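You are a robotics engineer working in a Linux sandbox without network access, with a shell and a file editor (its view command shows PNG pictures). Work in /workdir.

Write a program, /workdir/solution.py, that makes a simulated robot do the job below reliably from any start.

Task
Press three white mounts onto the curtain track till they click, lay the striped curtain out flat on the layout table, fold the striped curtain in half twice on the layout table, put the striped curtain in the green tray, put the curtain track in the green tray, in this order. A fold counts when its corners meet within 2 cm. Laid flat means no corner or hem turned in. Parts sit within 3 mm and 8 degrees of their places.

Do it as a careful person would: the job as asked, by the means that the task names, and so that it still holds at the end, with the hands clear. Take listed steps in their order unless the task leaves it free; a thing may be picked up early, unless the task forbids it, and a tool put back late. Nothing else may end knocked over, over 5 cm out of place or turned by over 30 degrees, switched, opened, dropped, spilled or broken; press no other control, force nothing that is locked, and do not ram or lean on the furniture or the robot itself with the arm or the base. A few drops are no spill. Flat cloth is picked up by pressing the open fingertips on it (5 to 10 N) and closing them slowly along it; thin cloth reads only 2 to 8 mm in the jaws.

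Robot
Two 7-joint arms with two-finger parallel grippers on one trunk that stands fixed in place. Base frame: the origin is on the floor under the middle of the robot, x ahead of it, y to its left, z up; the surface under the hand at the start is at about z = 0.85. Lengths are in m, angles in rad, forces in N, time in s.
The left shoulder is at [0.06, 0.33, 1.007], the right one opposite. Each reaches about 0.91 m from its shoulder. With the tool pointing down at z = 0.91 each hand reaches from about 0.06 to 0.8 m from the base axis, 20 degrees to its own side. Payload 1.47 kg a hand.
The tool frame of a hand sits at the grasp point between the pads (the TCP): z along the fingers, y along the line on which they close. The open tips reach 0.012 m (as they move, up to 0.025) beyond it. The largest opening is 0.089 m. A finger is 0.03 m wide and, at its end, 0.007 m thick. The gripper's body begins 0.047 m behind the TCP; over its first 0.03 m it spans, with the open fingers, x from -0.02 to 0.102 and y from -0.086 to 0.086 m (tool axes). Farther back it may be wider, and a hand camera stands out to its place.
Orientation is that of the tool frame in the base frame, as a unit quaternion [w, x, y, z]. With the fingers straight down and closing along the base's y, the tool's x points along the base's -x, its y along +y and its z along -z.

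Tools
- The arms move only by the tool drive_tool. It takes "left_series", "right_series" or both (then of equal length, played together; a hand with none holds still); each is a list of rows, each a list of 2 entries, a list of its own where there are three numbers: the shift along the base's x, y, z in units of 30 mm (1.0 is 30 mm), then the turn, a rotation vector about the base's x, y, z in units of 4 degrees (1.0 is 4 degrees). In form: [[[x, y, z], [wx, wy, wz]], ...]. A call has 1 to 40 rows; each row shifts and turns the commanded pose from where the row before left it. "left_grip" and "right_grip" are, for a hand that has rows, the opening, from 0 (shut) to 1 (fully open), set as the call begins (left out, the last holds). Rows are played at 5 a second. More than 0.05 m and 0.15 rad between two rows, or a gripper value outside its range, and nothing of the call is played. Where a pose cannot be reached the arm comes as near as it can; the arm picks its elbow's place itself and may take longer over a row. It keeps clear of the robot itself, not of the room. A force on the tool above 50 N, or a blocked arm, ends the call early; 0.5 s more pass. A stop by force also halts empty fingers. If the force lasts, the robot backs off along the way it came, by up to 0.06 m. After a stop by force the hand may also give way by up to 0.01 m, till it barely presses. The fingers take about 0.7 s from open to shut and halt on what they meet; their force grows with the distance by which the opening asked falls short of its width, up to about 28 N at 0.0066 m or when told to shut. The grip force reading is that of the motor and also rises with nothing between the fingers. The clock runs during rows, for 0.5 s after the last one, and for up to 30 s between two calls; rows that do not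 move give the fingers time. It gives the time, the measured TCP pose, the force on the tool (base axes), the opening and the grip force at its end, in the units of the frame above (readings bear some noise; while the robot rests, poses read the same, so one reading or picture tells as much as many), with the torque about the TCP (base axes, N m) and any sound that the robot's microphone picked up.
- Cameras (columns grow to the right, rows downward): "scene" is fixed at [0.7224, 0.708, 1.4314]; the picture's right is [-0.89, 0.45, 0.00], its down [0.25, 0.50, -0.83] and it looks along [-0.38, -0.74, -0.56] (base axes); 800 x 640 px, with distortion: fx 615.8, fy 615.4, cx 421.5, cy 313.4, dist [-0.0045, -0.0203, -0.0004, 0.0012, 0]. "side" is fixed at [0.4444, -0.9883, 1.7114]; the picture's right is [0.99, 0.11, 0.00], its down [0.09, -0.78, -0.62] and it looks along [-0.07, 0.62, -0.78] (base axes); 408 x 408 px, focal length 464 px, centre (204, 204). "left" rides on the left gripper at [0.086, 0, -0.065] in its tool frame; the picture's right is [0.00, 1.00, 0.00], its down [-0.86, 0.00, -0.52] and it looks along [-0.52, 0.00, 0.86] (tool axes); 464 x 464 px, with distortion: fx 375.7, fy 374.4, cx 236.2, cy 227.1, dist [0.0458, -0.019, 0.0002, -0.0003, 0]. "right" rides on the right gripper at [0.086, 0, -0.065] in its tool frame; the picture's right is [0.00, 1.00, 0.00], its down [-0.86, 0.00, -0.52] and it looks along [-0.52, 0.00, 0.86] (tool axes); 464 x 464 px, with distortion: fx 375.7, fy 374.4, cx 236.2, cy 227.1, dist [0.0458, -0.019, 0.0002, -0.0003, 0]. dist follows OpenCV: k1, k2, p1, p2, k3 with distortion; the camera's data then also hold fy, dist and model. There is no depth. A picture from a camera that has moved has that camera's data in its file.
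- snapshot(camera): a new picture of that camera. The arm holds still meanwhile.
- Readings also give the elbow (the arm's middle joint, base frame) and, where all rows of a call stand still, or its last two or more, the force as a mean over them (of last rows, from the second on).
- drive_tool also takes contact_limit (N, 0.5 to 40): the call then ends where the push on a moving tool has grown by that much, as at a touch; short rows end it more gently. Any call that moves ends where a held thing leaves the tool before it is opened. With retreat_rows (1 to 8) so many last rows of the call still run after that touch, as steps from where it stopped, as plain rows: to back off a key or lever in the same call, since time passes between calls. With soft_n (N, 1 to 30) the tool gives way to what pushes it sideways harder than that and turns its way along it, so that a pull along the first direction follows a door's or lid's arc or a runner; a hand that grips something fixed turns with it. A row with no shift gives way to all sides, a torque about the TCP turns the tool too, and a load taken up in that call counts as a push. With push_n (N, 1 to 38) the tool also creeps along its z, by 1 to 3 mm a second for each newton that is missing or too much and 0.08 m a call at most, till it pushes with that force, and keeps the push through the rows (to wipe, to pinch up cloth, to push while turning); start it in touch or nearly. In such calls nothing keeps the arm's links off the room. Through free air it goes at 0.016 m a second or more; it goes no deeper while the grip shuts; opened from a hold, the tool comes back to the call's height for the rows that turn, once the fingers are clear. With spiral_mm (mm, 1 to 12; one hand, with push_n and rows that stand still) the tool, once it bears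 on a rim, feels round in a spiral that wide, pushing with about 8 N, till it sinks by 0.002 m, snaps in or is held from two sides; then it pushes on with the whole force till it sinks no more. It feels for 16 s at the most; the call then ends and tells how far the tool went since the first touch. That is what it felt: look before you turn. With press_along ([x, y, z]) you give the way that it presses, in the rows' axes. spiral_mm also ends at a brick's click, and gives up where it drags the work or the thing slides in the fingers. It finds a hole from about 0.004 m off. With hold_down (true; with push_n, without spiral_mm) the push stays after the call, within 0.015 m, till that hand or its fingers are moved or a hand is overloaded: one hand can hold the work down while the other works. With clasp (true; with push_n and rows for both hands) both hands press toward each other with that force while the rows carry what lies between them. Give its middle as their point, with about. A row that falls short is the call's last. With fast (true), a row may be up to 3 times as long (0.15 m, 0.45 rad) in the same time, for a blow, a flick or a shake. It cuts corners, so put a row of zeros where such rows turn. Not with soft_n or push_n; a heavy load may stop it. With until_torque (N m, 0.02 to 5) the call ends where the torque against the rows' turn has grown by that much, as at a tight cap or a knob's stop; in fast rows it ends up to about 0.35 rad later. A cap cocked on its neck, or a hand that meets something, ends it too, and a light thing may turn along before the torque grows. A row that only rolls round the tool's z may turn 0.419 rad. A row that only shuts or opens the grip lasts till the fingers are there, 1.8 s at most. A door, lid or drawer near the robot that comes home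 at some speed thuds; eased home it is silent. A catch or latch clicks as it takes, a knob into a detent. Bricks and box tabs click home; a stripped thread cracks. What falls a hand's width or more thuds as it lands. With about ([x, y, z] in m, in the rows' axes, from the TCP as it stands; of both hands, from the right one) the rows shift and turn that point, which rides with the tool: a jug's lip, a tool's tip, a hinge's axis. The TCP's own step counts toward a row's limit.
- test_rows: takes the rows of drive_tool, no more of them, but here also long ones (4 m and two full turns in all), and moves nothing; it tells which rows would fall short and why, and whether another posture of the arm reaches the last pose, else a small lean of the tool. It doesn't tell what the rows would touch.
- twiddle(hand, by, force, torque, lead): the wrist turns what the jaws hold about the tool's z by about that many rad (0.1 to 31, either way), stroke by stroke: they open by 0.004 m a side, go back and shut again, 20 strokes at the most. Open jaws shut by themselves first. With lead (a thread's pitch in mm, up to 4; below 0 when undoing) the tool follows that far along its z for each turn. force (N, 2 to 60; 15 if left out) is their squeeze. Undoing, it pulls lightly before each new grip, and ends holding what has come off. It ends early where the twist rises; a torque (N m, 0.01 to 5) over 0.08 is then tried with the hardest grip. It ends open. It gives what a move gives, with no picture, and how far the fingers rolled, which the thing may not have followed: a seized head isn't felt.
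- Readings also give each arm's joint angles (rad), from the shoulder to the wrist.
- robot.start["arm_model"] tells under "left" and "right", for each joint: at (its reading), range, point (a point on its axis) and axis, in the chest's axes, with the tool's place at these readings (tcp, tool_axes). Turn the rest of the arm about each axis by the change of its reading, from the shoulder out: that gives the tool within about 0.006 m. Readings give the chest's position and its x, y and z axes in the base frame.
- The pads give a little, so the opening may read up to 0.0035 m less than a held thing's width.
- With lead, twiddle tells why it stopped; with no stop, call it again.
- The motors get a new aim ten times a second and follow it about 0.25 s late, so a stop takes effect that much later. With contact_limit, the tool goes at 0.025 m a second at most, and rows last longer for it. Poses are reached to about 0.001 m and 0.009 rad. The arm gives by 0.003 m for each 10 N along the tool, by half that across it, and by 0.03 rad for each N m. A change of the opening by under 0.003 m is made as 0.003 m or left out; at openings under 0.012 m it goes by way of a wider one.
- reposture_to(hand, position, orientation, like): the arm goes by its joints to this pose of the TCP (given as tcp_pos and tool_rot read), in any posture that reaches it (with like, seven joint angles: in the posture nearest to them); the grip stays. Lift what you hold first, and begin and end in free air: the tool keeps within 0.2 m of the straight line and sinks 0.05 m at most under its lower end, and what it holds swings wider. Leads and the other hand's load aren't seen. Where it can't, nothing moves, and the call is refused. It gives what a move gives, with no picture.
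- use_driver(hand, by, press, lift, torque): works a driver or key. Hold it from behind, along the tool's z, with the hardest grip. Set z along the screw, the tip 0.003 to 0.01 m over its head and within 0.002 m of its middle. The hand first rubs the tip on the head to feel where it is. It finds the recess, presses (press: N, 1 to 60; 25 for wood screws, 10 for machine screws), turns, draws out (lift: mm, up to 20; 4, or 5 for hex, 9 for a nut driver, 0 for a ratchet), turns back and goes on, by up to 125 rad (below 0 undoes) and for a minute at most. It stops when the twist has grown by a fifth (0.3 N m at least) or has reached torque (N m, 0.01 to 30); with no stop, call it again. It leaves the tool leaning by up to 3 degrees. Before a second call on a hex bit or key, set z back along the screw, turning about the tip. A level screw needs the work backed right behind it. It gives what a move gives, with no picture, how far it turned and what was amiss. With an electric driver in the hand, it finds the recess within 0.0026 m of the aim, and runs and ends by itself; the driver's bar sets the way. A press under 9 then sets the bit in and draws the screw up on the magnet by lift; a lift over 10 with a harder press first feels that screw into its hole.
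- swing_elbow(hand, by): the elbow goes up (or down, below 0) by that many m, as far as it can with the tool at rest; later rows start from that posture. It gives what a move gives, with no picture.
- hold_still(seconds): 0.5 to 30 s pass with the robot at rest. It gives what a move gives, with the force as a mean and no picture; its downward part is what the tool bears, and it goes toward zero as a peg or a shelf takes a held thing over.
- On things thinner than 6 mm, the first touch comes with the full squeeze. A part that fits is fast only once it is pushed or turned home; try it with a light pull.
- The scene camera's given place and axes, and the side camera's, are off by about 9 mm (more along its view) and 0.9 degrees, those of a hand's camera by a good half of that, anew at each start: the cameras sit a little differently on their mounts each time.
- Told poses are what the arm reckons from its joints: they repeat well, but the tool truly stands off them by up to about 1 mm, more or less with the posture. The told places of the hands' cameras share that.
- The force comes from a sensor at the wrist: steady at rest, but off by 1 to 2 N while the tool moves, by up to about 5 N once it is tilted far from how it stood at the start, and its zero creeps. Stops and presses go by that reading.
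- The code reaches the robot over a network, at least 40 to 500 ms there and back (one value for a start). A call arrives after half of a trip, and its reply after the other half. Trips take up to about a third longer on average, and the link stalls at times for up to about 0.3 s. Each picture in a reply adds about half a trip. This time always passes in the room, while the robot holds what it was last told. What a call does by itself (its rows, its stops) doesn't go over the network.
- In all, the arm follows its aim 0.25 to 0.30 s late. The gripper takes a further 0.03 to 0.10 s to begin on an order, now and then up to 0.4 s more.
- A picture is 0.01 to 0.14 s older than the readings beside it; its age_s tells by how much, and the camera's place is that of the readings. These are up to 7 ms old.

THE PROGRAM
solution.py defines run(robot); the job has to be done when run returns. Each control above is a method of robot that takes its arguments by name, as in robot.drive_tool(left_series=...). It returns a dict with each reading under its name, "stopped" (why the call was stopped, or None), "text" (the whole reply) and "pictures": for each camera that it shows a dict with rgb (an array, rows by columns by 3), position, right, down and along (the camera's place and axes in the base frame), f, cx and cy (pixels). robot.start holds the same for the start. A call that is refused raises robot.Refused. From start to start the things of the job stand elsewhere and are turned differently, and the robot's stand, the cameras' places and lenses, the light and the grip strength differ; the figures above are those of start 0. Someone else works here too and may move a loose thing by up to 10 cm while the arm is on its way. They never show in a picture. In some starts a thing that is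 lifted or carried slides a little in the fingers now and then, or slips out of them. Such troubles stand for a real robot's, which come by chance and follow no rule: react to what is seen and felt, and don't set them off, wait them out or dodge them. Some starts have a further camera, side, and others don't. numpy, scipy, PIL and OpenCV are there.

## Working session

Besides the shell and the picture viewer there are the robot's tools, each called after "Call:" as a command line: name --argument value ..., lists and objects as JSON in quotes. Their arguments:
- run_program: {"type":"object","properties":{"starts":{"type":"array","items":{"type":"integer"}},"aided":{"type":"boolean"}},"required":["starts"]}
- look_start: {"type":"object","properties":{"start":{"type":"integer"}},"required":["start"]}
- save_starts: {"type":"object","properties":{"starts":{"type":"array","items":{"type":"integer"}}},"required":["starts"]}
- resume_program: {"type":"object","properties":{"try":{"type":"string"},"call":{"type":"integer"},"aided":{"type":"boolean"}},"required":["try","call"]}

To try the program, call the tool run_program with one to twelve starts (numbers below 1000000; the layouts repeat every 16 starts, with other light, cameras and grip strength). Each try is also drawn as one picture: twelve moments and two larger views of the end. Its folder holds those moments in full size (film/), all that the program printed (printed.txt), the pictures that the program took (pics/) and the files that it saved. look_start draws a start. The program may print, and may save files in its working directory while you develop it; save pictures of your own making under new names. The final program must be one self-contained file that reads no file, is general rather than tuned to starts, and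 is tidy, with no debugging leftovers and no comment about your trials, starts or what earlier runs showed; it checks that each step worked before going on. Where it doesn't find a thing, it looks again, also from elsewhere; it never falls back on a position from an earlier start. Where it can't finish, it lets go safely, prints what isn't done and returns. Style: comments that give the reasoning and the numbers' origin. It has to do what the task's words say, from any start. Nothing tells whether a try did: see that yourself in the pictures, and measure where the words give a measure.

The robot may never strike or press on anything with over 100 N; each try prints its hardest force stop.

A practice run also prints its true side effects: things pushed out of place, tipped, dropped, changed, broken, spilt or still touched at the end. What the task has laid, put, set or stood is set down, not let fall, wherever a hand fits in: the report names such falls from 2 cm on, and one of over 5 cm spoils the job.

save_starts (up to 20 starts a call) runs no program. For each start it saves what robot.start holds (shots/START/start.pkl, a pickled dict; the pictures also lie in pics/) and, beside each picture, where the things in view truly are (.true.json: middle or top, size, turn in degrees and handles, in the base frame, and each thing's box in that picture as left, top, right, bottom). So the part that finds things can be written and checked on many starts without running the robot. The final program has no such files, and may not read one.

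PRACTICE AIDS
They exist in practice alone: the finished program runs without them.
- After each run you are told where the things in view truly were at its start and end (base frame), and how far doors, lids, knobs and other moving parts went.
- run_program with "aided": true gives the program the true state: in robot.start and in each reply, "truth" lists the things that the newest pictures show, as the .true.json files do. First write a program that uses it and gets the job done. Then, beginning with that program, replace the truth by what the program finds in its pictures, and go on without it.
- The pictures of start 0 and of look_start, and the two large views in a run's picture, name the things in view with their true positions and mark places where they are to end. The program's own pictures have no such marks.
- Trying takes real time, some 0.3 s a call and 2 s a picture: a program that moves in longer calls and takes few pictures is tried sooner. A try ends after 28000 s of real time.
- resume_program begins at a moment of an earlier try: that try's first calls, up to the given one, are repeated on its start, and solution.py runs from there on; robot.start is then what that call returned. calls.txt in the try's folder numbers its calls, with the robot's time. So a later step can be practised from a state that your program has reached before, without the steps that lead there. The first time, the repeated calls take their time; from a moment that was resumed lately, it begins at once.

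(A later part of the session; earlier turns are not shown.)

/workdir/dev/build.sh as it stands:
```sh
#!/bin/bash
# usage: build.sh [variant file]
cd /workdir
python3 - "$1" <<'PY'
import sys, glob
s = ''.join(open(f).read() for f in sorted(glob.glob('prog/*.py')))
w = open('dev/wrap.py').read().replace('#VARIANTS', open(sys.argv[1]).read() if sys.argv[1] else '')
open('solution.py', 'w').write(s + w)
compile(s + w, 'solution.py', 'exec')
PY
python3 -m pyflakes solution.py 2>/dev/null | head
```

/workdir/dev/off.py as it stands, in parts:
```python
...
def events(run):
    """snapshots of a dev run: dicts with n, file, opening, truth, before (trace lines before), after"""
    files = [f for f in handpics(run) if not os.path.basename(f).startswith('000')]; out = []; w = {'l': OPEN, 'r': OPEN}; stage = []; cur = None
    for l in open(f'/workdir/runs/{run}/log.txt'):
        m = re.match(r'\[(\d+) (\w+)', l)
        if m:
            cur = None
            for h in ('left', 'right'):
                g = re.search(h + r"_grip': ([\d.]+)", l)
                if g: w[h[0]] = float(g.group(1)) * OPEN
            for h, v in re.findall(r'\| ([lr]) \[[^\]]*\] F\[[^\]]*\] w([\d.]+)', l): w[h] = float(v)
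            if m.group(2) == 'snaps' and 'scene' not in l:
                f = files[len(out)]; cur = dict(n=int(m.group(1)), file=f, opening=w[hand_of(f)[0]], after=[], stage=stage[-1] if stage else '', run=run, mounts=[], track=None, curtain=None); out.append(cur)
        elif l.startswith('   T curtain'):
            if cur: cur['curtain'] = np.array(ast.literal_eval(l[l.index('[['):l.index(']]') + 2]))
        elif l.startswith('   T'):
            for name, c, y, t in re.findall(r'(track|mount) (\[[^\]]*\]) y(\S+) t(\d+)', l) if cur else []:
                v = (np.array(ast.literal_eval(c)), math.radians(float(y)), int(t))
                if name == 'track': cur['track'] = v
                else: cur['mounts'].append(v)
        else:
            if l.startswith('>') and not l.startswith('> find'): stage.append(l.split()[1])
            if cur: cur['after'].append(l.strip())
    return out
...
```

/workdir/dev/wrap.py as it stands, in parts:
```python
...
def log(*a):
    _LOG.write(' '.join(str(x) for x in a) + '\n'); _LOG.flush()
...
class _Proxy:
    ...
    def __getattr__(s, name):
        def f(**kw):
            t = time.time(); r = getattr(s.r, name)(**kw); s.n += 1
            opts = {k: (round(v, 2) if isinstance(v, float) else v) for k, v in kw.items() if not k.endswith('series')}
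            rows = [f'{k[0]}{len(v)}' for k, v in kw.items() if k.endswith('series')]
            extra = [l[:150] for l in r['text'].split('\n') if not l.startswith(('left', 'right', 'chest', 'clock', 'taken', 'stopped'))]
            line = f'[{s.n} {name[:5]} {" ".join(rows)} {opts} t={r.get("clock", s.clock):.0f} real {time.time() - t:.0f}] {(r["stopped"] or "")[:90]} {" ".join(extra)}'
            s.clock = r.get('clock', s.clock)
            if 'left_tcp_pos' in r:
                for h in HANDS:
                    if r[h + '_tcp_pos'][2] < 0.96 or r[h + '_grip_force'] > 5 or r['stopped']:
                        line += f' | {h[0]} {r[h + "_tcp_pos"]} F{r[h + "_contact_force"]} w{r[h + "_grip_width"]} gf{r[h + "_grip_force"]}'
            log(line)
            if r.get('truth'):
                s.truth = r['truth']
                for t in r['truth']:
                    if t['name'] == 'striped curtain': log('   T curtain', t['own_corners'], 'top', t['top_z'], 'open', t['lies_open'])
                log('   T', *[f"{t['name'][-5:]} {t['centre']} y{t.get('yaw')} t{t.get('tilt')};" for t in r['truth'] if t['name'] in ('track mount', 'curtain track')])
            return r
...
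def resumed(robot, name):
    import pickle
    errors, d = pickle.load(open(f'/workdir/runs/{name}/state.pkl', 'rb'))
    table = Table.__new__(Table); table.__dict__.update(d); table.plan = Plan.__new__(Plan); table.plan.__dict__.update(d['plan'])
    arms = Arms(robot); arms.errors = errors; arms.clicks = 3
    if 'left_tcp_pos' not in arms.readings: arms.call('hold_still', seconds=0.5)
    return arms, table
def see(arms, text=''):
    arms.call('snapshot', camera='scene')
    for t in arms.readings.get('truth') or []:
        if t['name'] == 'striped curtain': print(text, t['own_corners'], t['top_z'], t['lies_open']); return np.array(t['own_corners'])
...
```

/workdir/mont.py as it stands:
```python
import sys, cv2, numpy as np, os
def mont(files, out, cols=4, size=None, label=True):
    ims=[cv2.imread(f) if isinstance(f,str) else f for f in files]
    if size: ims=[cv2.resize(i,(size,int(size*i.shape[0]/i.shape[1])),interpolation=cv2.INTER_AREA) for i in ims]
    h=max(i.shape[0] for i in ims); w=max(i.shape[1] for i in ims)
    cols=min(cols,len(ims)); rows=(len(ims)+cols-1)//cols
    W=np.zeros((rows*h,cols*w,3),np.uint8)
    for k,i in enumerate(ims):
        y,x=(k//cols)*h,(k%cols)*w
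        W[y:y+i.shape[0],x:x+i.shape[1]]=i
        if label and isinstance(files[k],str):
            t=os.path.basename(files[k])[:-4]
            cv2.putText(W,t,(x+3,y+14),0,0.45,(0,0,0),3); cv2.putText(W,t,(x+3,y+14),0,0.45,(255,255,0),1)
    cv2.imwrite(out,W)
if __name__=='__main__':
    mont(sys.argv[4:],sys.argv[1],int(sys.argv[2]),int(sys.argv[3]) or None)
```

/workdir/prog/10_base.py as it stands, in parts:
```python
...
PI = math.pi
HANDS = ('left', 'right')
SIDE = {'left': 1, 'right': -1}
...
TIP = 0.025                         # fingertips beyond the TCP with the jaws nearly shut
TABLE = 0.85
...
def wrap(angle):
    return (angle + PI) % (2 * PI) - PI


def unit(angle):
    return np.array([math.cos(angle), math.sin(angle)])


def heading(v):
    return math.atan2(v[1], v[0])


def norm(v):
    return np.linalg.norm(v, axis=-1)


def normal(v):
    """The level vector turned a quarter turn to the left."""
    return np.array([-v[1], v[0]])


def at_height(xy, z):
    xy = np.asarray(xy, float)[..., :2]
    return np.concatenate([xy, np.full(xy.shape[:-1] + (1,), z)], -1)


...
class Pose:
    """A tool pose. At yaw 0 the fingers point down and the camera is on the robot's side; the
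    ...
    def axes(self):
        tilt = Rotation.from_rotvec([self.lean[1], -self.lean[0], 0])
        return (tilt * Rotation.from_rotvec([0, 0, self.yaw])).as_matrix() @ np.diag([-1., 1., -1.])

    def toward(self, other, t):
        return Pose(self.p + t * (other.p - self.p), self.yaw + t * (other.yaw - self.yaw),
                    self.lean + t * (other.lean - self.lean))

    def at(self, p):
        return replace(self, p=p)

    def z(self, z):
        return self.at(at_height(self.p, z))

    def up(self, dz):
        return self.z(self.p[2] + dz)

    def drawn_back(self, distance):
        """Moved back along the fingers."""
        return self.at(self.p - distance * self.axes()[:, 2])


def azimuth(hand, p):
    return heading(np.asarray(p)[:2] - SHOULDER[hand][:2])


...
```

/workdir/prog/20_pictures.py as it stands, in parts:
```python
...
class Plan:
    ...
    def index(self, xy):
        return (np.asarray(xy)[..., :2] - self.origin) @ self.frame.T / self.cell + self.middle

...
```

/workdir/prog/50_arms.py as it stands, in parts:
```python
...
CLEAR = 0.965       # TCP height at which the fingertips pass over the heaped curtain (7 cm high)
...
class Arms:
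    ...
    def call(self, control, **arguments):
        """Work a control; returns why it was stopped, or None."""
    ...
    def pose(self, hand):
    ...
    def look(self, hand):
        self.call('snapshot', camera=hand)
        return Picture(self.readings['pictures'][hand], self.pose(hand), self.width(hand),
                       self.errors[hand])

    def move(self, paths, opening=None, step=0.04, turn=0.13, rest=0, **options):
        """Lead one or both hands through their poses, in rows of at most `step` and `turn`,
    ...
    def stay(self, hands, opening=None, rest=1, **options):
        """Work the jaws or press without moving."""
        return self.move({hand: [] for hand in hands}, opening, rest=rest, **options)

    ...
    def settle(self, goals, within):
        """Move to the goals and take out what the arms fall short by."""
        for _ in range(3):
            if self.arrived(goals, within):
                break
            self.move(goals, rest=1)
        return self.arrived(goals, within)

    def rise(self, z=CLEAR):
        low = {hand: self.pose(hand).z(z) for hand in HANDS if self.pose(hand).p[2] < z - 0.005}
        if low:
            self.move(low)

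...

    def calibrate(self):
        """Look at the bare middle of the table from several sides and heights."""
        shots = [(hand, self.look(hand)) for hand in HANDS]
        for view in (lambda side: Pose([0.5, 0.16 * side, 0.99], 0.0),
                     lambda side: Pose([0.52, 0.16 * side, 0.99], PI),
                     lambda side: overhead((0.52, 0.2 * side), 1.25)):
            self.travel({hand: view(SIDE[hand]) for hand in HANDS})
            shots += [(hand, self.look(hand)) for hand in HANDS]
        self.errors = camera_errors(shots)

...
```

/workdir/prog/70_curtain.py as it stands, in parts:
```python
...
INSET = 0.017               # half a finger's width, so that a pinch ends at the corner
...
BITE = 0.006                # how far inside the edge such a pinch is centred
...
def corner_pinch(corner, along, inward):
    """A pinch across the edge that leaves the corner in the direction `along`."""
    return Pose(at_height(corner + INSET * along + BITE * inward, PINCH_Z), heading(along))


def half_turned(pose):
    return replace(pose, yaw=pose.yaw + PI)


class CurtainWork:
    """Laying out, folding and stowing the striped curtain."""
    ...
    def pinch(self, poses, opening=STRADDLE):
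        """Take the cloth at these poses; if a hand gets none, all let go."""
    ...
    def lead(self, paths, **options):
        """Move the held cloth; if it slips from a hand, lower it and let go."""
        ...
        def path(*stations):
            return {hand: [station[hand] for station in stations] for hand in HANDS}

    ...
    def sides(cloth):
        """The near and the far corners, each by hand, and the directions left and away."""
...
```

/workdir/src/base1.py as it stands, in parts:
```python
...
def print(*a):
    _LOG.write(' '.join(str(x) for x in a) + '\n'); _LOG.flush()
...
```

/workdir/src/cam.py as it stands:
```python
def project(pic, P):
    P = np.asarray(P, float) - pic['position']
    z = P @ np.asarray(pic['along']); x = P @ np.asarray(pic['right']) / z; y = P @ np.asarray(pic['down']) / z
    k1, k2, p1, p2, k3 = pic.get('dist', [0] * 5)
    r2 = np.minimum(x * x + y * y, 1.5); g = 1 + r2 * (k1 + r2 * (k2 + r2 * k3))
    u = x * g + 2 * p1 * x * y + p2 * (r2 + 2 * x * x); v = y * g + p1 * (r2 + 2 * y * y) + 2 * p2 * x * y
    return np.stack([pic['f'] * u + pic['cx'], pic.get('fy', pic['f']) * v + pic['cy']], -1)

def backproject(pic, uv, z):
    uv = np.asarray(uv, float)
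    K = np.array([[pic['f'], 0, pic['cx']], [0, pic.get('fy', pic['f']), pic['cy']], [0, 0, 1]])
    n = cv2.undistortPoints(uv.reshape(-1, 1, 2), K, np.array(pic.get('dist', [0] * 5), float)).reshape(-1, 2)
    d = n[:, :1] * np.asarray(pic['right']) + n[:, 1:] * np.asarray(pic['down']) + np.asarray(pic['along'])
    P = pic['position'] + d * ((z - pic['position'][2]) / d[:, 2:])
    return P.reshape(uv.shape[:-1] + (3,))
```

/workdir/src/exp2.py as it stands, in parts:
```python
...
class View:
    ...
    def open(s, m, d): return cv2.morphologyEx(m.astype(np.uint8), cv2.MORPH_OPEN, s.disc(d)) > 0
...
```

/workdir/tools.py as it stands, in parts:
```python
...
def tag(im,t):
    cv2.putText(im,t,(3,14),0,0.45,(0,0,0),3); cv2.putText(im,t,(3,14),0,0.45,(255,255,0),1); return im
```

```bash
cd /workdir/dev && cat > var2.py <<'EOF'
def smooth(W, hands, way, z):
    arms = W.arms
    arms.stay(hands, 0.02)
    arms.move({h: [arms.pose(h).z(z), arms.pose(h).at(at_height(arms.pose(h).p[:2] + 0.04 * way, z))] for h in hands}, step=0.012)
    arms.rise()
def fold(W, layers, opening=0.04, bite=0.006, shift=0.016, strip=0.031):
    arms = W.arms
    cloth = W.look(); near, far, left, away = W.sides(cloth)
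    poses = {hand: corner_pinch(far[hand] - (bite - BITE) * away, -SIDE[hand] * left, -away) for hand in HANDS}
    W.pinch(poses, opening); see(arms, 'pinched')
    paths = {}
    for hand in HANDS:
        start = arms.pose(hand)
        goal = near[hand] - SIDE[hand] * INSET * left + (shift + strip) * away
        end = start.at(at_height(goal, TABLE + 0.006 + 0.004 * layers + TIP))
        paths[hand] = [start.toward(end, (1 - math.cos(t)) / 2).up(norm(far[hand] - near[hand]) / 3 * math.sin(t)) for t in np.linspace(0, PI, 11)[1:]]
    W.lead(paths); see(arms, 'held')
    smooth(W, HANDS, -away, 0.878 + 0.004 * layers); see(arms, 'folded')
def turn(W):
    arms = W.arms; cloth = W.look()
    near, far, left, away = W.sides(cloth)
    depth = norm(far['left'] - near['left'])
    poses = {hand: corner_pinch(far[hand], -SIDE[hand] * left, -away) for hand in HANDS}
    poses['right'] = half_turned(poses['right'])
    W.pinch(poses); see(arms, 'pinched')
    half = norm(poses['left'].p - poses['right'].p) / 2
    x = max(W.table.edge + 0.04 + half, 0.46)
    starts = {hand: arms.pose(hand) for hand in HANDS}
    angle, middle = heading(left), (starts['left'].p + starts['right'].p) / 2
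    def both(centre, direction):
        return {hand: Pose(centre + at_height(SIDE[hand] * half * unit(direction), 0), starts[hand].yaw + direction - angle) for hand in HANDS}
    top = TABLE + depth + 0.03; y = 0.15; end = y - depth - 0.04
    first = np.array([middle[0] - depth / 2, middle[1], top])
    stations = [both((1 - t) * first + t * np.array([x, y, top]), angle * (1 - t)) for t in np.linspace(0, 1, 7)]
    W.lead({hand: [station[hand] for station in stations] for hand in HANDS}); see(arms, 'hanging')
    stations = [both(np.array([x, end + 0.08, 0.91]), 0), both(np.array([x, end + 0.03, 0.883]), 0)]
    W.lead({hand: [station[hand] for station in stations] for hand in HANDS}); see(arms, 'held')
    smooth(W, HANDS, np.array([0, -1]), 0.882); see(arms, 'turned')
    W.near = np.array([x, end + depth / 2])
def run(robot):
    arms, table = resumed(robot, '007_start10'); W = CurtainWork(arms, table); W.near = np.array([0.5, 0])
    fold(W, 1); turn(W); fold(W, 2); W.look()
EOF
./build.sh dev/var2.py
```

```text
(no output)
```

Call:
resume_program --try "007_start10" --call 212 --aided true

```text
start 10: the program ran to its end; ended at 399 s after 51 calls; force stops 0; side effects: none; picture: runs/011_start10/film.png
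truly, at the start (base frame, m): curtain track middle [0.658, -0.145, 0.86], turned -166.0 degrees; track mount middle [0.698, 0.057, 0.861], turned -150.0 degrees; track mount middle [0.616, 0.248, 0.861], turned 143.0 degrees; track mount middle [0.574, -0.012, 0.861], turned -86.0 degrees; striped curtain middle [0.457, 0.256, 0.868], its own corners [[0.441, 0.374, 0.851], [0.349, 0.249, 0.851], [0.572, 0.192, 0.851], [0.522, 0.348, 0.851]], 26% lying open; layout table top [0.54, -0.1, 0.85], turned -90.0 degrees; green tray top [0.485, -0.48, 0.854], turned -90.0 degrees
truly, at the end (base frame, m): curtain track middle [0.74, -0.405, 0.86], turned -90.0 degrees; track mount middle [0.739, -0.29, 0.873], turned -120.0 degrees; track mount middle [0.74, -0.52, 0.873], turned 159.0 degrees; track mount middle [0.74, -0.405, 0.873], turned 64.0 degrees; striped curtain middle [0.482, 0.09, 0.855], its own corners [[0.678, 0.183, 0.86], [0.294, 0.131, 0.851], [0.282, 0.09, 0.851], [0.675, 0.178, 0.855]], 45% lying open; layout table top [0.54, -0.1, 0.85], turned -90.0 degrees; green tray top [0.485, -0.48, 0.854], turned -90.0 degrees; kit tray middle [0.485, -0.48, 0.867], turned -90.0 degrees
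pinched [[0.656, 0.199, 0.866], [0.652, -0.183, 0.866], [0.351, -0.215, 0.851], [0.35, 0.193, 0.861]] 0.867 0.94
held [[0.377, 0.201, 0.871], [0.375, -0.194, 0.872], [0.344, -0.214, 0.851], [0.346, 0.197, 0.858]] 0.873 0.45
folded [[0.399, 0.191, 0.863], [0.359, -0.187, 0.874], [0.321, -0.215, 0.851], [0.345, 0.195, 0.857]] 0.877 0.46
pinched [[0.421, 0.191, 0.861], [0.373, -0.189, 0.875], [0.333, -0.217, 0.851], [0.355, 0.194, 0.857]] 0.877 0.44
hanging [[0.684, 0.193, 0.851], [0.293, 0.143, 0.853], [0.271, 0.127, 0.851], [0.676, 0.187, 0.854]] 1.007 0.12
held [[0.683, 0.185, 0.856], [0.294, 0.131, 0.851], [0.281, 0.091, 0.851], [0.675, 0.178, 0.853]] 0.897 0.39
turned [[0.684, 0.182, 0.857], [0.294, 0.131, 0.851], [0.282, 0.09, 0.851], [0.675, 0.178, 0.854]] 0.876 0.45
pinched [[0.684, 0.182, 0.857], [0.294, 0.131, 0.851], [0.282, 0.09, 0.851], [0.675, 0.178, 0.854]] 0.876 0.45
held [[0.684, 0.182, 0.857], [0.294, 0.131, 0.851], [0.282, 0.09, 0.851], [0.675, 0.178, 0.854]] 0.876 0.45
folded [[0.678, 0.183, 0.86], [0.294, 0.131, 0.851], [0.282, 0.09, 0.851], [0.675, 0.178, 0.855]] 0.876 0.45
```

```bash
cd /workdir/dev && python3 ls.py 011_start10 -c -a | grep -v "T curtain\|snaps" | cut -c1-250 | head -70; ls ../runs/011_start10/pics | tr '\n' ' '; cat > sc.py <<'EOF'
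# montage of crops of the pictures of a run: sc.py run [cols] [filter]
import sys, glob, cv2, os
sys.path.insert(0, '/workdir')
from mont import mont
from tools import tag
ims = []
for f in sorted(glob.glob(f'/workdir/runs/{sys.argv[1]}/pics/*.png')):
    b = os.path.basename(f)
    if b.startswith('000') or (len(sys.argv) > 3 and not eval(sys.argv[3], dict(b=b, n=int(b[:3])))): continue
    im = cv2.imread(f)
    if 'scene' in b: im = im[130:450, 190:650]
    else: im = cv2.resize(im[40:400], None, fx=320/360, fy=320/360, interpolation=cv2.INTER_AREA)
    ims.append(tag(im.copy(), b[:-4]))
mont(ims, '/workdir/view/m.png', int(sys.argv[2]) if len(sys.argv) > 2 else 4)
EOF
python3 sc.py 011_start10 4
```

```text
 [1 drive l2 r2 {fast: True g: 1.0 g: 1.0} t=333]
2 < cloth flaw .015 rag .006 box [[.329 -.213] [.657 -.205] [.658 .201] [.331 .201]] corners [([.333 -.217] 1 ([.654 -.203] None ([.657 .198] None ([.331 .193] 0]
2 > pinch {left: [.6522 .1843 .879 ] yaw=-1.5754  right: [ .6509 -.1875 .879 ] yaw=1.5660 } .04
 [3 drive l9 r9 {fast: True g: .45 g: .45} t=337]
 [4 drive l2 r2 {} t=338] | l [.6519 .1846 .9455] F[.2 -.1 .0] w.0396 gf.0 | r [.65 -.1875 .9449] F[-.1 -.6 -.1] w.04 gf.1
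 [5 drive l3 r3 {} t=340] | l [.6526 .1844 .8785] F[.2 -.1 -.2] w.0396 gf.2 | r [.6519 -.1871 .8789] F[.3 -.4 .0] w.04 gf.0
 [6 drive l2 r2 {push_n: 7} t=341] | l [.6529 .1844 .8751] F[-.2 .4 4.1] w.0396 gf1.1 | r [.6522 -.1872 .8752] F[-.4 -.6 3.6] w.0404 gf.5
 [7 drive l1 r1 {push_n: 7 g: .0 g: .0} t=342] | l [.6536 .1835 .8761] F[-.6 1.2 7.0] w.0064 gf28.0 | r [.6526 -.1867 .8757] F[-.7 -.3 6.8] w.002 gf28.1
 [9 drive l20 r20 {} t=347] | l [.3762 .1841 .8813] F[.1 -1.5 2.5] w.002 gf28.0 | r [.3746 -.1968 .881] F[.0 1.3 .5] w.002 gf27.9
 [11 drive l1 r1 {g: .22 g: .22} t=348] | l [.3761 .1842 .8801] F[.7 -.3 .1] w.02 gf.1 | r [.3745 -.1964 .88] F[.1 -.1 .2] w.02 gf.1
 [12 drive l5 r5 {} t=350] | l [.3369 .1844 .8824] F[.4 .1 .1] w.02 gf.0 | r [.3348 -.1974 .8819] F[.3 -.5 .2] w.02 gf.1
 [13 drive l3 r3 {} t=351]
 [15 drive l7 r7 {fast: True g: 1.0 g: 1.0} t=353]
16 < cloth flaw inf rag .013 box [[.321 -.211] [.474 -.227] [.497 .195] [.355 .193]] corners []
16 > pinch {left: [.4903 .1784 .879 ] yaw=-1.6397  right: [ .469  -.2098 .879 ] yaw=4.6433 }
 [17 drive l8 r8 {fast: True g: .45 g: .45} t=356]
 [18 drive l2 r2 {} t=357] | l [.4904 .1779 .9447] F[.3 .4 .0] w.0404 gf.0 | r [.4686 -.2098 .9458] F[-.2 -.7 .2] w.0396 gf.1
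 [19 drive l3 r3 {} t=358] | l [.4903 .179 .8793] F[.4 -.1 -.1] w.0404 gf.0 | r [.4693 -.2103 .878] F[-.1 -.4 .1] w.0396 gf.0
 [20 drive l2 r2 {push_n: 7} t=359] | l [.4904 .1783 .8757] F[.1 .7 5.5] w.0404 gf.9 | r [.4697 -.2098 .8753] F[-.1 -.7 5.4] w.04 gf.6
 [21 drive l1 r1 {push_n: 7 g: .0 g: .0} t=360] | l [.4911 .1773 .8764] F[-1.0 .1 8.1] w.002 gf28.0 | r [.47 -.2097 .8758] F[.9 -.2 7.3] w.002 gf27.9
 [23 drive l23 r23 {} t=366] | l [.6785 .1516 1.0191] F[-.8 .1 -.4] w.002 gf28.0 | r [.2898 .1501 1.0197] F[.6 -.4 .1] w.002 gf27.9
 [25 drive l8 r8 {} t=368] | l [.6783 .0476 .9095] F[-.3 -.1 -.1] w.002 gf27.3 | r [.2897 .0219 .8963] F[.9 -.6 .4] w.002 gf28.0
 [27 drive l1 r1 {g: .22 g: .22} t=369] | l [.6783 .0478 .9097] F[.3 -.1 .0] w.02 gf.2 | r [.2895 .0223 .8965] F[.1 -.6 .2] w.02 gf.1
 [28 drive l7 r7 {} t=371] | l [.6777 .0378 .8817] F[.5 .2 -.3] w.02 gf.0 | r [.2891 .0014 .8817] F[.0 -.1 .3] w.02 gf.0
 [29 drive l3 r3 {} t=372] | l [.6783 .0401 .891] F[.3 -.2 -.2] w.02 gf.0 | r [.2894 .0014 .9095] F[.2 -.7 .0] w.02 gf.1
 [31 drive l2 r2 {} t=373] | l [.6786 .0412 .8992] F[.4 .2 -.2] w.02 gf.0 | r [.2891 .0011 .9371] F[.3 -.6 .2] w.02 gf.1
 [32 drive l9 r9 {fast: True g: 1.0 g: 1.0} t=375]
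 [33 swing {hand: right by: .15} t=377]
34 < cloth flaw inf rag .007 box [[.276 .006] [.693 .018] [.685 .181] [.272 .135]] corners [([.686 .183] None]
34 > pinch {left: [.6798 .1638 .879 ] yaw=-1.5270  right: [.6867 .0349 .879 ] yaw=1.6145 } .04
 [35 drive l10 r10 {fast: True g: .45 g: .45} t=380]
 [36 swing {hand: right by: .15} t=381]
 [37 drive l3 r3 {} t=382] | l [.6799 .1629 .9545] F[-.1 -.2 -.4] w.0404 gf.1
 [38 drive l3 r3 {} t=383] | l [.6807 .1642 .9505] F[.3 -.2 -.1] w.0404 gf.0
 [39 drive l3 r3 {} t=384] | l [.6803 .1636 .9471] F[.5 .0 .0] w.0404 gf.1
39 < pinch False
 [41 drive l20 r20 {} t=386]
 [42 drive l3 r3 {} t=388] | l [.6713 .1633 .8992] F[.2 .2 -.3] w.0404 gf.1 | r [.6584 .0046 .8988] F[.2 -.5 -.3] w.04 gf.1
 [43 drive l1 r1 {g: .34 g: .34} t=389] | l [.6713 .1633 .8992] F[.2 .1 -.3] w.0304 gf.1 | r [.6584 .0047 .8987] F[.1 -.7 .0] w.03 gf.0
 [44 drive l2 r2 {} t=390]
 [46 drive l1 r1 {g: .22 g: .22} t=391]
 [47 drive l11 r11 {} t=394] | l [.631 .1614 .8857] F[.4 -.1 -.2] w.0204 gf.0 | r [.6181 .0033 .8854] F[.2 -.4 .2] w.02 gf.1
 [48 drive l2 r2 {} t=396]
 [50 drive l9 r9 {fast: True g: 1.0 g: 1.0} t=399]
51 < cloth flaw inf rag .008 box [[.277 .005] [.694 .018] [.681 .181] [.27 .134]] corners [([.681 .182] None]
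51 END cpu 2.0505
249_left.json 249_left.png 251_left.json 251_left.png 257_scene.json 257_scene.png 259_scene.json 259_scene.png 263_scene.json 263_scene.png 265_left.json 265_left.png 271_scene.json 271_scene.png 273_scene.json 273_scene.png 275_scene.json 275_scene.png 279_scene.json 279_scene.png 283_left.json 283_left.png 289_scene.json 289_scene.png 294_scene.json 294_scene.png 298_scene.json 298_scene.png 300_left.json 300_left.png 
```

View /workdir/view/m.png

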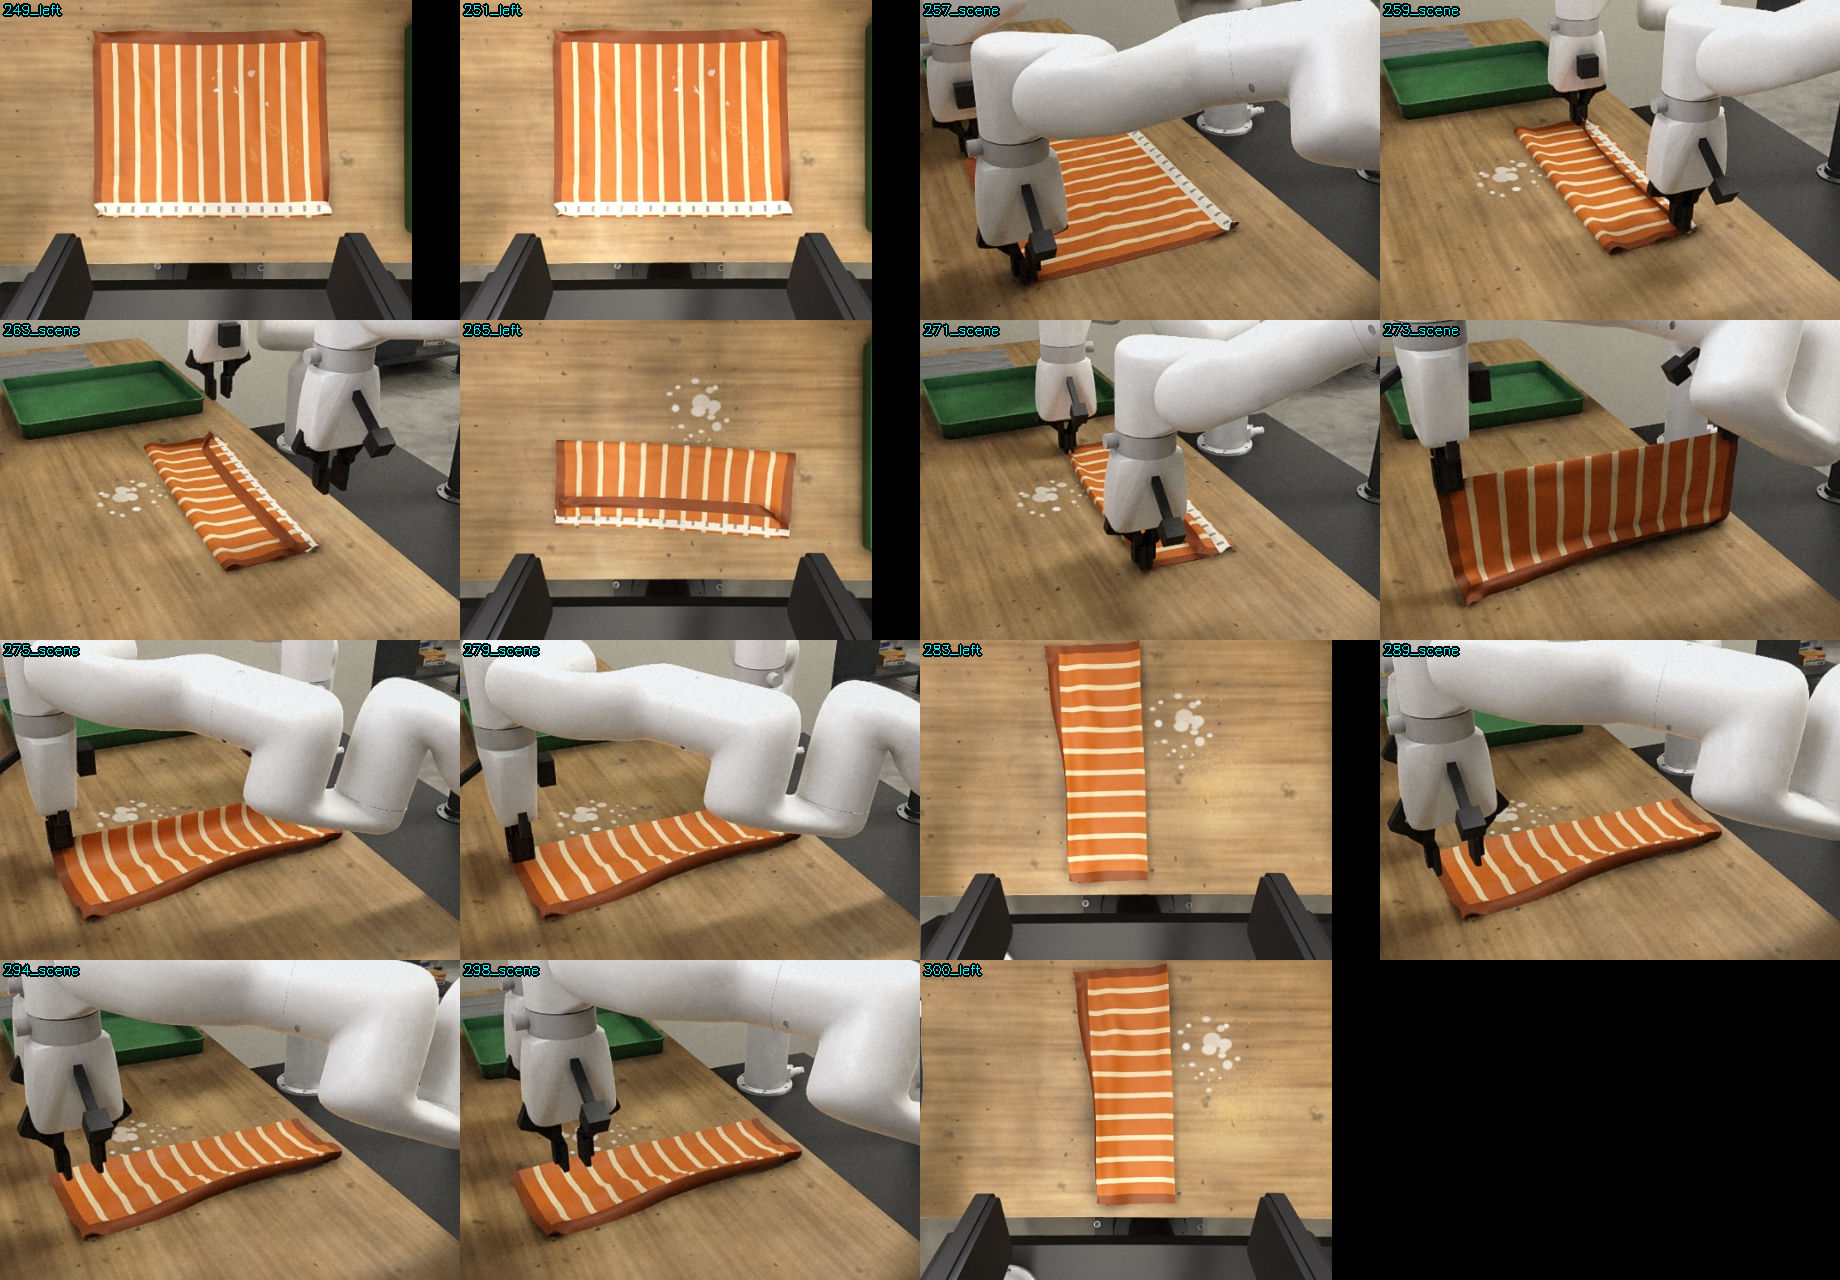

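```bash
cd /workdir/dev && python3 - <<'EOF'
s = open('wrap.py').read()
s = s.replace("            log(line)\n", "            log(line)\n            if 'left_elbow' in r and name != 'snapshot': log('   J', *[f\"{h[0]} {np.round(r[h + '_joint angles'], 1).tolist()} e{np.round(r[h + '_elbow'], 2).tolist()}\" for h in HANDS])\n")
open('wrap.py', 'w').write(s)
s = open('ls.py').read()
s = s.replace("    if l.startswith('   T'):", "    if l.startswith('   J') and 'j' not in fl: continue\n    if l.startswith('   T'):", 1)
open('ls.py', 'w').write(s)
s = open('off.py').read()
s = s.replace("        elif l.startswith('   T curtain'):", "        elif l.startswith('   J'): pass\n        elif l.startswith('   T curtain'):", 1)
open('off.py', 'w').write(s)
EOF
cat > var2.py <<'EOF'
LEAN = 0.6
def tipped(pose, tip, lean):
    return Pose(tip, pose.yaw, lean).drawn_back(TIP)
def slide_off(W, hands, way, layers):
    arms = W.arms
    tips = {h: arms.pose(h).drawn_back(-TIP).p[:2] for h in hands}
    arms.stay(hands, 0.015); see(arms, 'opened')
    arms.move({h: arms.pose(h).at(arms.pose(h).p + at_height(0.035 * way, 0.006)) for h in hands}, step=0.012); see(arms, 'off')
    up = lambda h, d, z: Pose(at_height(tips[h] + d * way, z + TIP), arms.pose(h).yaw)
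    arms.move({h: [up(h, 0.035, 0.895), up(h, -0.01, 0.895), up(h, -0.01, 0.875), up(h, 0.012, 0.856 + 0.002 * layers)] for h in hands}, step=0.02)
    arms.stay(hands, rest=2, push_n=4)
    arms.rise()
def fold(W, layers, opening=0.04, bite=0.006, shift=0.014, strip=0.028):
    arms = W.arms
    cloth = W.look(); near, far, left, away = W.sides(cloth)
    poses = {hand: corner_pinch(far[hand] - (bite - BITE) * away, -SIDE[hand] * left, -away) for hand in HANDS}
    if not W.pinch(poses, opening): raise GiveUp
    see(arms, 'pinched')
    paths = {}
    for hand in HANDS:
        start = arms.pose(hand)
        goal = at_height(near[hand] - SIDE[hand] * INSET * left + (shift + strip) * away, TABLE + 0.013 + 0.003 * layers)
        tip = start.drawn_back(-TIP).p
        paths[hand] = [tipped(start, tip + (goal - tip) * (1 - math.cos(t)) / 2 + [0, 0, norm(far[hand] - near[hand]) * 0.4 * math.sin(t)], LEAN * min(t / (PI / 2), 1) * away) for t in np.linspace(0, PI, 11)[1:]]
    W.lead({h: paths[h][:5] for h in HANDS}); see(arms, 'top')
    W.lead({h: paths[h][5:] for h in HANDS}); see(arms, 'held')
    slide_off(W, HANDS, -away, 2 * layers); see(arms, 'folded')
def turn(W):
    arms = W.arms; cloth = W.look()
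    near, far, left, away = W.sides(cloth)
    depth = norm(far['left'] - near['left'])
    poses = {hand: corner_pinch(far[hand], -SIDE[hand] * left, -away) for hand in HANDS}
    poses['right'] = half_turned(poses['right'])
    if not W.pinch(poses): raise GiveUp
    see(arms, 'pinched')
    half = norm(poses['left'].p - poses['right'].p) / 2
    starts = {hand: arms.pose(hand) for hand in HANDS}
    angle, middle = heading(left), (starts['left'].p + starts['right'].p) / 2
    final = 0.4; way = -normal(unit(final)); centre = np.array([W.table.edge + 0.235, 0.07])
    def both(tip, direction, lean=0):
        return {hand: Pose(tip + at_height(SIDE[hand] * half * unit(direction), 0), starts[hand].yaw + direction - angle, -lean * way).drawn_back(TIP) for hand in HANDS}
    top = TABLE + depth + 0.01
    first = np.array([middle[0] - depth / 2, middle[1], top]); last = at_height(centre - (depth / 2 + 0.04) * way, top)
    stations = [both((1 - t) * first + t * last, angle + t * (final - angle)) for t in np.linspace(0, 1, 6)]
    W.lead({hand: [station[hand] for station in stations] for hand in HANDS}); see(arms, 'hanging')
    stations = [both(at_height(centre, 0.89), final, 0.3), both(at_height(centre + (depth / 2 - 0.028) * way, 0.862), final, 0.3)]
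    W.lead({hand: [station[hand] for station in stations] for hand in HANDS}); see(arms, 'held')
    slide_off(W, HANDS, way, 2); see(arms, 'turned')
    W.near = centre
def run(robot):
    arms, table = resumed(robot, '007_start10'); W = CurtainWork(arms, table); W.near = np.array([0.5, 0])
    fold(W, 1); turn(W); fold(W, 2); W.look()
EOF
./build.sh dev/var2.py
```

```text
(no output)
```

Call:
resume_program --try "007_start10" --call 212 --aided true

```text
start 10: the program ran to its end; ended at 369 s after 30 calls; force stops 0; side effects: none; picture: runs/012_start10/film.png
truly, at the start (base frame, m): curtain track middle [0.658, -0.145, 0.86], turned -166.0 degrees; track mount middle [0.698, 0.057, 0.861], turned -150.0 degrees; track mount middle [0.616, 0.248, 0.861], turned 143.0 degrees; track mount middle [0.574, -0.012, 0.861], turned -86.0 degrees; striped curtain middle [0.457, 0.256, 0.868], its own corners [[0.441, 0.374, 0.851], [0.349, 0.249, 0.851], [0.572, 0.192, 0.851], [0.522, 0.348, 0.851]], 26% lying open; layout table top [0.54, -0.1, 0.85], turned -90.0 degrees; green tray top [0.485, -0.48, 0.854], turned -90.0 degrees
truly, at the end (base frame, m): curtain track middle [0.74, -0.405, 0.86], turned -90.0 degrees; track mount middle [0.739, -0.29, 0.873], turned -120.0 degrees; track mount middle [0.74, -0.52, 0.873], turned 159.0 degrees; track mount middle [0.74, -0.405, 0.873], turned 64.0 degrees; striped curtain middle [0.425, -0.009, 0.853], its own corners [[0.394, 0.192, 0.863], [0.411, -0.199, 0.864], [0.354, -0.215, 0.855], [0.35, 0.193, 0.856]], 44% lying open; layout table top [0.54, -0.1, 0.85], turned -90.0 degrees; green tray top [0.485, -0.48, 0.854], turned -90.0 degrees; kit tray middle [0.485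, -0.48, 0.867], turned -90.0 degrees
pinched [[0.656, 0.199, 0.865], [0.652, -0.184, 0.866], [0.35, -0.215, 0.851], [0.349, 0.193, 0.861]] 0.866 0.94
top [[0.504, 0.197, 0.996], [0.502, -0.189, 0.999], [0.351, -0.214, 0.852], [0.351, 0.194, 0.861]] 0.999 0.54
held [[0.364, 0.199, 0.879], [0.362, -0.195, 0.879], [0.347, -0.213, 0.851], [0.351, 0.194, 0.86]] 0.879 0.45
opened [[0.369, 0.192, 0.884], [0.362, -0.189, 0.872], [0.345, -0.213, 0.851], [0.348, 0.194, 0.859]] 0.884 0.45
off [[0.343, 0.183, 0.876], [0.391, -0.197, 0.866], [0.344, -0.213, 0.852], [0.348, 0.194, 0.859]] 0.876 0.45
folded [[0.379, 0.196, 0.87], [0.392, -0.198, 0.864], [0.344, -0.213, 0.852], [0.342, 0.196, 0.856]] 0.87 0.45
, in run
    try: _run(PROXY)
         ~~~~^^^^^^^
  File "solution.py", line 1445, in run
    fold(W, 1); turn(W); fold(W, 2); W.look()
                ~~~~^^^
  File "solution.py", line 1427, in turn
    if not W.pinch(poses): raise GiveUp
                           ^^^^^^^^^^^^
<run_path>.GiveUp
```

```bash
cd /workdir/dev && python3 ls.py 012_start10 8 40 -c -a -j | grep -v "T curtain\|snaps" | cut -c1-200 | tail -42; python3 - <<'EOF'
import sys, glob, cv2
sys.path.insert(0,'/workdir')
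from mont import mont
fs = sorted(glob.glob('/workdir/runs/012_start10/pics/*scene.png'))[-6:]
ims=[]
for f,(x,y) in zip(fs,[(300,330),(330,220),(470,300),(470,300),(470,300),(470,300)]):
    im=cv2.imread(f)[y-110:y+110,x-130:x+130]; ims.append(cv2.resize(im,None,fx=2,fy=2,interpolation=cv2.INTER_CUBIC))
mont(ims,'/workdir/view/m.png',3)
EOF
```

```text
 [15 drive l3 r3 {} t=350] | l [.3234 .1852 .8931] F[-.6 -.1 .0] w.0152 gf.0 | r [.3208 -.1957 .8922] F[.5 -.2 -.3] w.0148 gf.0
15  J l [.9 -.9 -.3 3.1 -1.1 .7 3.0] e[-.04 .5 1.23] r [-2.2 1.0 2.8 3.1 -1.1 .7 3.0] e[-.05 -.51 1.22]
 [17 drive l12 r12 {} t=353] | l [.3612 .1844 .8849] F[.6 .0 -.1] w.0152 gf.1 | r [.3588 -.1968 .885] F[.3 -.3 -.3] w.0148 gf.1
17  J l [1.3 -.5 -.8 2.6 -.5 .9 2.4] e[.07 .44 1.28] r [-1.9 .6 2.3 2.6 -.5 1.0 2.4] e[.06 -.46 1.27]
 [18 drive l2 r2 {push_n: 4} t=354] | l [.3614 .1842 .8814] F[.8 .2 -.1] w.0152 gf.2 | r [.359 -.197 .8817] F[-.1 -.2 .1] w.0148 gf.0
18  J l [1.3 -.5 -.8 2.6 -.5 .9 2.4] e[.07 .44 1.28] r [-1.8 .6 2.3 2.6 -.5 .9 2.4] e[.06 -.46 1.27]
 [19 drive l3 r3 {} t=356]
19  J l [1.3 -.6 -.7 2.5 -.4 1.2 2.4] e[.05 .47 1.27] r [-1.9 .7 2.4 2.5 -.5 1.2 2.4] e[.05 -.49 1.26]
 [21 drive l7 r7 {fast: True g: 1.0 g: 1.0} t=358]
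21  J l [1.7 -.1 -.6 1.2 -.5 1.7 1.0] e[.08 .31 1.3] r [-1.8 1.3 2.5 2.1 -.8 2.1 .6] e[.02 -.6 1.12]
22 < cloth flaw inf rag .013 box [[.345 -.213] [.496 -.214] [.493 .204] [.354 .196]] corners []
22 > pinch {left: [.4868 .1872 .879 ] yaw=-1.5784  right: [ .4901 -.197  .879 ] yaw=4.7046 }
 [23 drive l8 r8 {fast: True g: .45 g: .45} t=361]
23  J l [1.4 -.1 -1.1 2.1 -.1 1.1 2.0] e[.11 .35 1.3] r [-.9 1.4 2.0 2.0 -1.2 1.8 -.4] e[.26 -.53 1.09]
 [24 swing {hand: right by: .15} t=362]
24  J l [1.4 -.1 -1.1 2.1 -.1 1.1 2.0] e[.11 .35 1.3] r [-1.2 .7 1.8 2.1 -.7 1.3 -.7] e[.17 -.48 1.24]
 [25 drive l2 r2 {} t=363] | l [.4866 .1878 .9455] F[.4 -.1 .2] w.0404 gf.0 | r [.4906 -.1966 .9448] F[.2 -.3 -.2] w.04 gf.1
25  J l [1.4 -.1 -1.1 2.2 -.1 1.0 2.0] e[.11 .34 1.3] r [-1.2 .7 1.7 2.1 -.7 1.3 -.7] e[.18 -.48 1.24]
 [26 drive l3 r3 {} t=364] | l [.4868 .187 .8781] F[.4 -.1 .2] w.0404 gf.1 | r [.4899 -.1974 .8788] F[.1 -.6 .0] w.04 gf.0
26  J l [1.4 .1 -1.1 2.3 .1 .8 1.8] e[.12 .28 1.3] r [-1.1 .7 1.6 2.2 -.8 1.1 -.7] e[.19 -.48 1.23]
 [27 drive l2 r2 {push_n: 7} t=365] | l [.4874 .1866 .876] F[-.3 1.1 6.4] w.0408 gf1.4 | r [.4901 -.1968 .8755] F[-.1 -1.5 4.4] w.04 gf.4
27  J l [1.4 .1 -1.1 2.3 .1 .8 1.8] e[.12 .28 1.29] r [-1.1 .7 1.6 2.2 -.8 1.1 -.7] e[.19 -.48 1.23]
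 [28 drive l1 r1 {push_n: 7 g: .0 g: .0} t=367] | l [.4885 .1858 .8759] F[-.9 .0 7.2] w.0 gf18.6 | r [.4908 -.1961 .876] F[.0 -.6 5.4] w.002 gf27.6
28  J l [1.4 .1 -1.1 2.2 .1 .8 1.8] e[.12 .28 1.3] r [-1.1 .7 1.6 2.2 -.8 1.1 -.7] e[.19 -.48 1.23]
 [29 drive l1 r1 {g: .34 g: .34} t=368] | l [.4885 .1853 .877] F[.6 -.1 1.2] w.03 gf.0 | r [.4906 -.1959 .8764] F[.3 -.5 .8] w.03 gf.1
29  J l [1.4 .1 -1.1 2.2 .1 .8 1.8] e[.12 .28 1.3] r [-1.1 .7 1.6 2.2 -.8 1.1 -.7] e[.19 -.48 1.23]
 [30 drive l3 r3 {} t=369]
30  J l [1.4 -.1 -1.0 2.1 -.1 1.1 2.0] e[.1 .35 1.3] r [-1.2 .7 1.8 2.1 -.7 1.3 -.7] e[.17 -.48 1.24]
30 < pinch False
30 Traceback (most recent call last:
30  File "solution.py" line 1454 in run
30  try: _run(PROXY
30  ~~~~^^^^^^^
30  File "solution.py" line 1445 in run
30  fold(W 1; turn(W; fold(W 2; W.look(
30  ~~~~^^^
30  File "solution.py" line 1427 in turn
30  if not W.pinch(poses: raise GiveUp
30  ^^^^^^^^^^^^
30 <run_path>.GiveUp
30 
30 END cpu 1.3292
```

View /workdir/view/m.png

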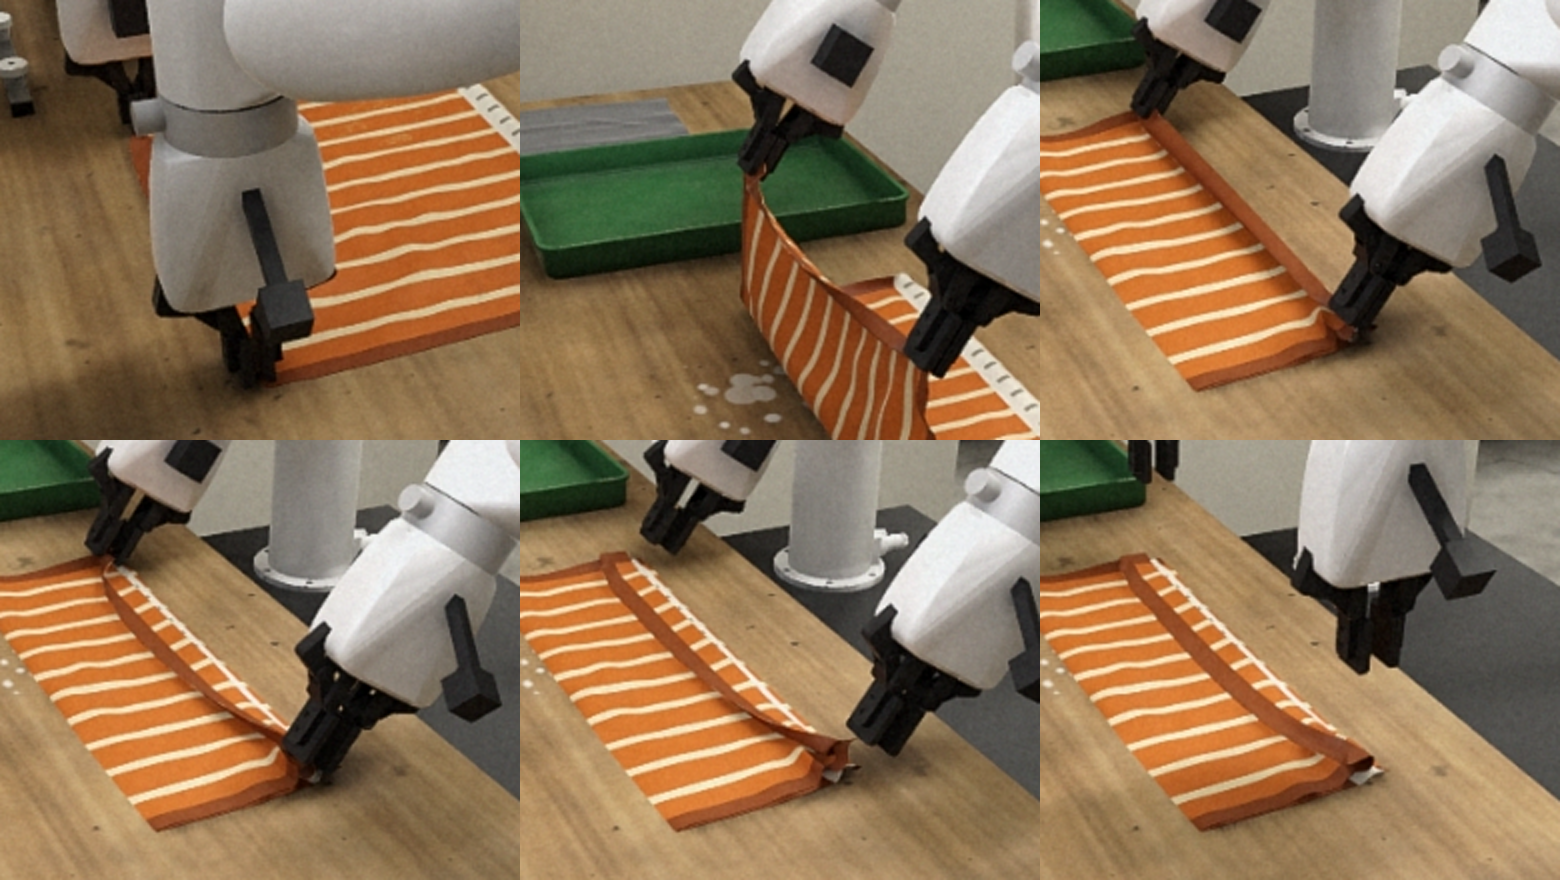

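```bash
cd /workdir && python3 - <<'EOF'
s = open('prog/50_arms.py').read()
old = s[s.index("        for hand in HANDS:\n            if self.readings[f'{hand}_elbow'][2] < 1.12"):s.index("    def calibrate")]
new = '''        for hand in HANDS:
            self.unwind(hand, ends[hand])
        return self.settle({hand: ends[hand] for hand in goals}, 0.004)

    def unwind(self, hand, pose):
        """Bring the elbow back above the line from shoulder to wrist. Left to itself it drifts
        round the shoulder, till it hangs low over the table or the first joint is at its limit."""
        if abs(self.readings[f'{hand}_joint angles'][2]) < 1.1:
            return
        # On the way the tool may sink by 0.05 m.
        here, pose = self.pose(hand), pose.z(max(pose.p[2], CLEAR + 0.04))
        if here.p[2] < CLEAR + 0.035:
            self.move({hand: here.z(pose.p[2])})
        turn = azimuth(hand, pose.p)
        try:
            self.call('reposture_to', hand=hand, position=pose.p.tolist(),
                      orientation=np.roll(Rotation.from_matrix(pose.axes()).as_quat(), 1).tolist(),
                      like=[-SIDE[hand] * turn, 0, 0, 1.8, 0, 1.2, SIDE[hand] * (pose.yaw - turn) - PI])
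        except self.robot.Refused:
            self.call('swing_elbow', hand=hand, by=0.15)

'''
s = s.replace(old, new)
open('prog/50_arms.py', 'w').write(s)
s = open('dev/var2.py').read()
s = s.replace("LEAN = 0.6", "LEAN = 0.4")
s = s.replace("""    W.lead({h: paths[h][5:] for h in HANDS}); see(arms, 'held')
""", """    out = lambda h, p, d: p.at(p.p + at_height(SIDE[h] * d * left, 0))
    gap = norm(paths['left'][4].p - paths['right'][4].p)
    arms.move({h: out(h, paths[h][4], 0.025) for h in HANDS}, contact_limit=5); see(arms, 'taut')
    d = (norm(arms.pose('left').p - arms.pose('right').p) - gap) / 2; print('spread', d)
    W.lead({h: [out(h, p, d) for p in paths[h][5:]] for h in HANDS}); see(arms, 'held taut')
    W.lead({h: paths[h][-1] for h in HANDS}); see(arms, 'held')
""")
s = s.replace("    def both(tip, direction", "    def both(tip, direction")
open('dev/var2.py', 'w').write(s)
s = open('dev/wrap.py').read()
s = s.replace("if not k.endswith('series')}", "if not k.endswith('series') and k not in ('position', 'orientation', 'like')}")
open('dev/wrap.py', 'w').write(s)
EOF
dev/build.sh dev/var2.py
```

```text
(no output)
```

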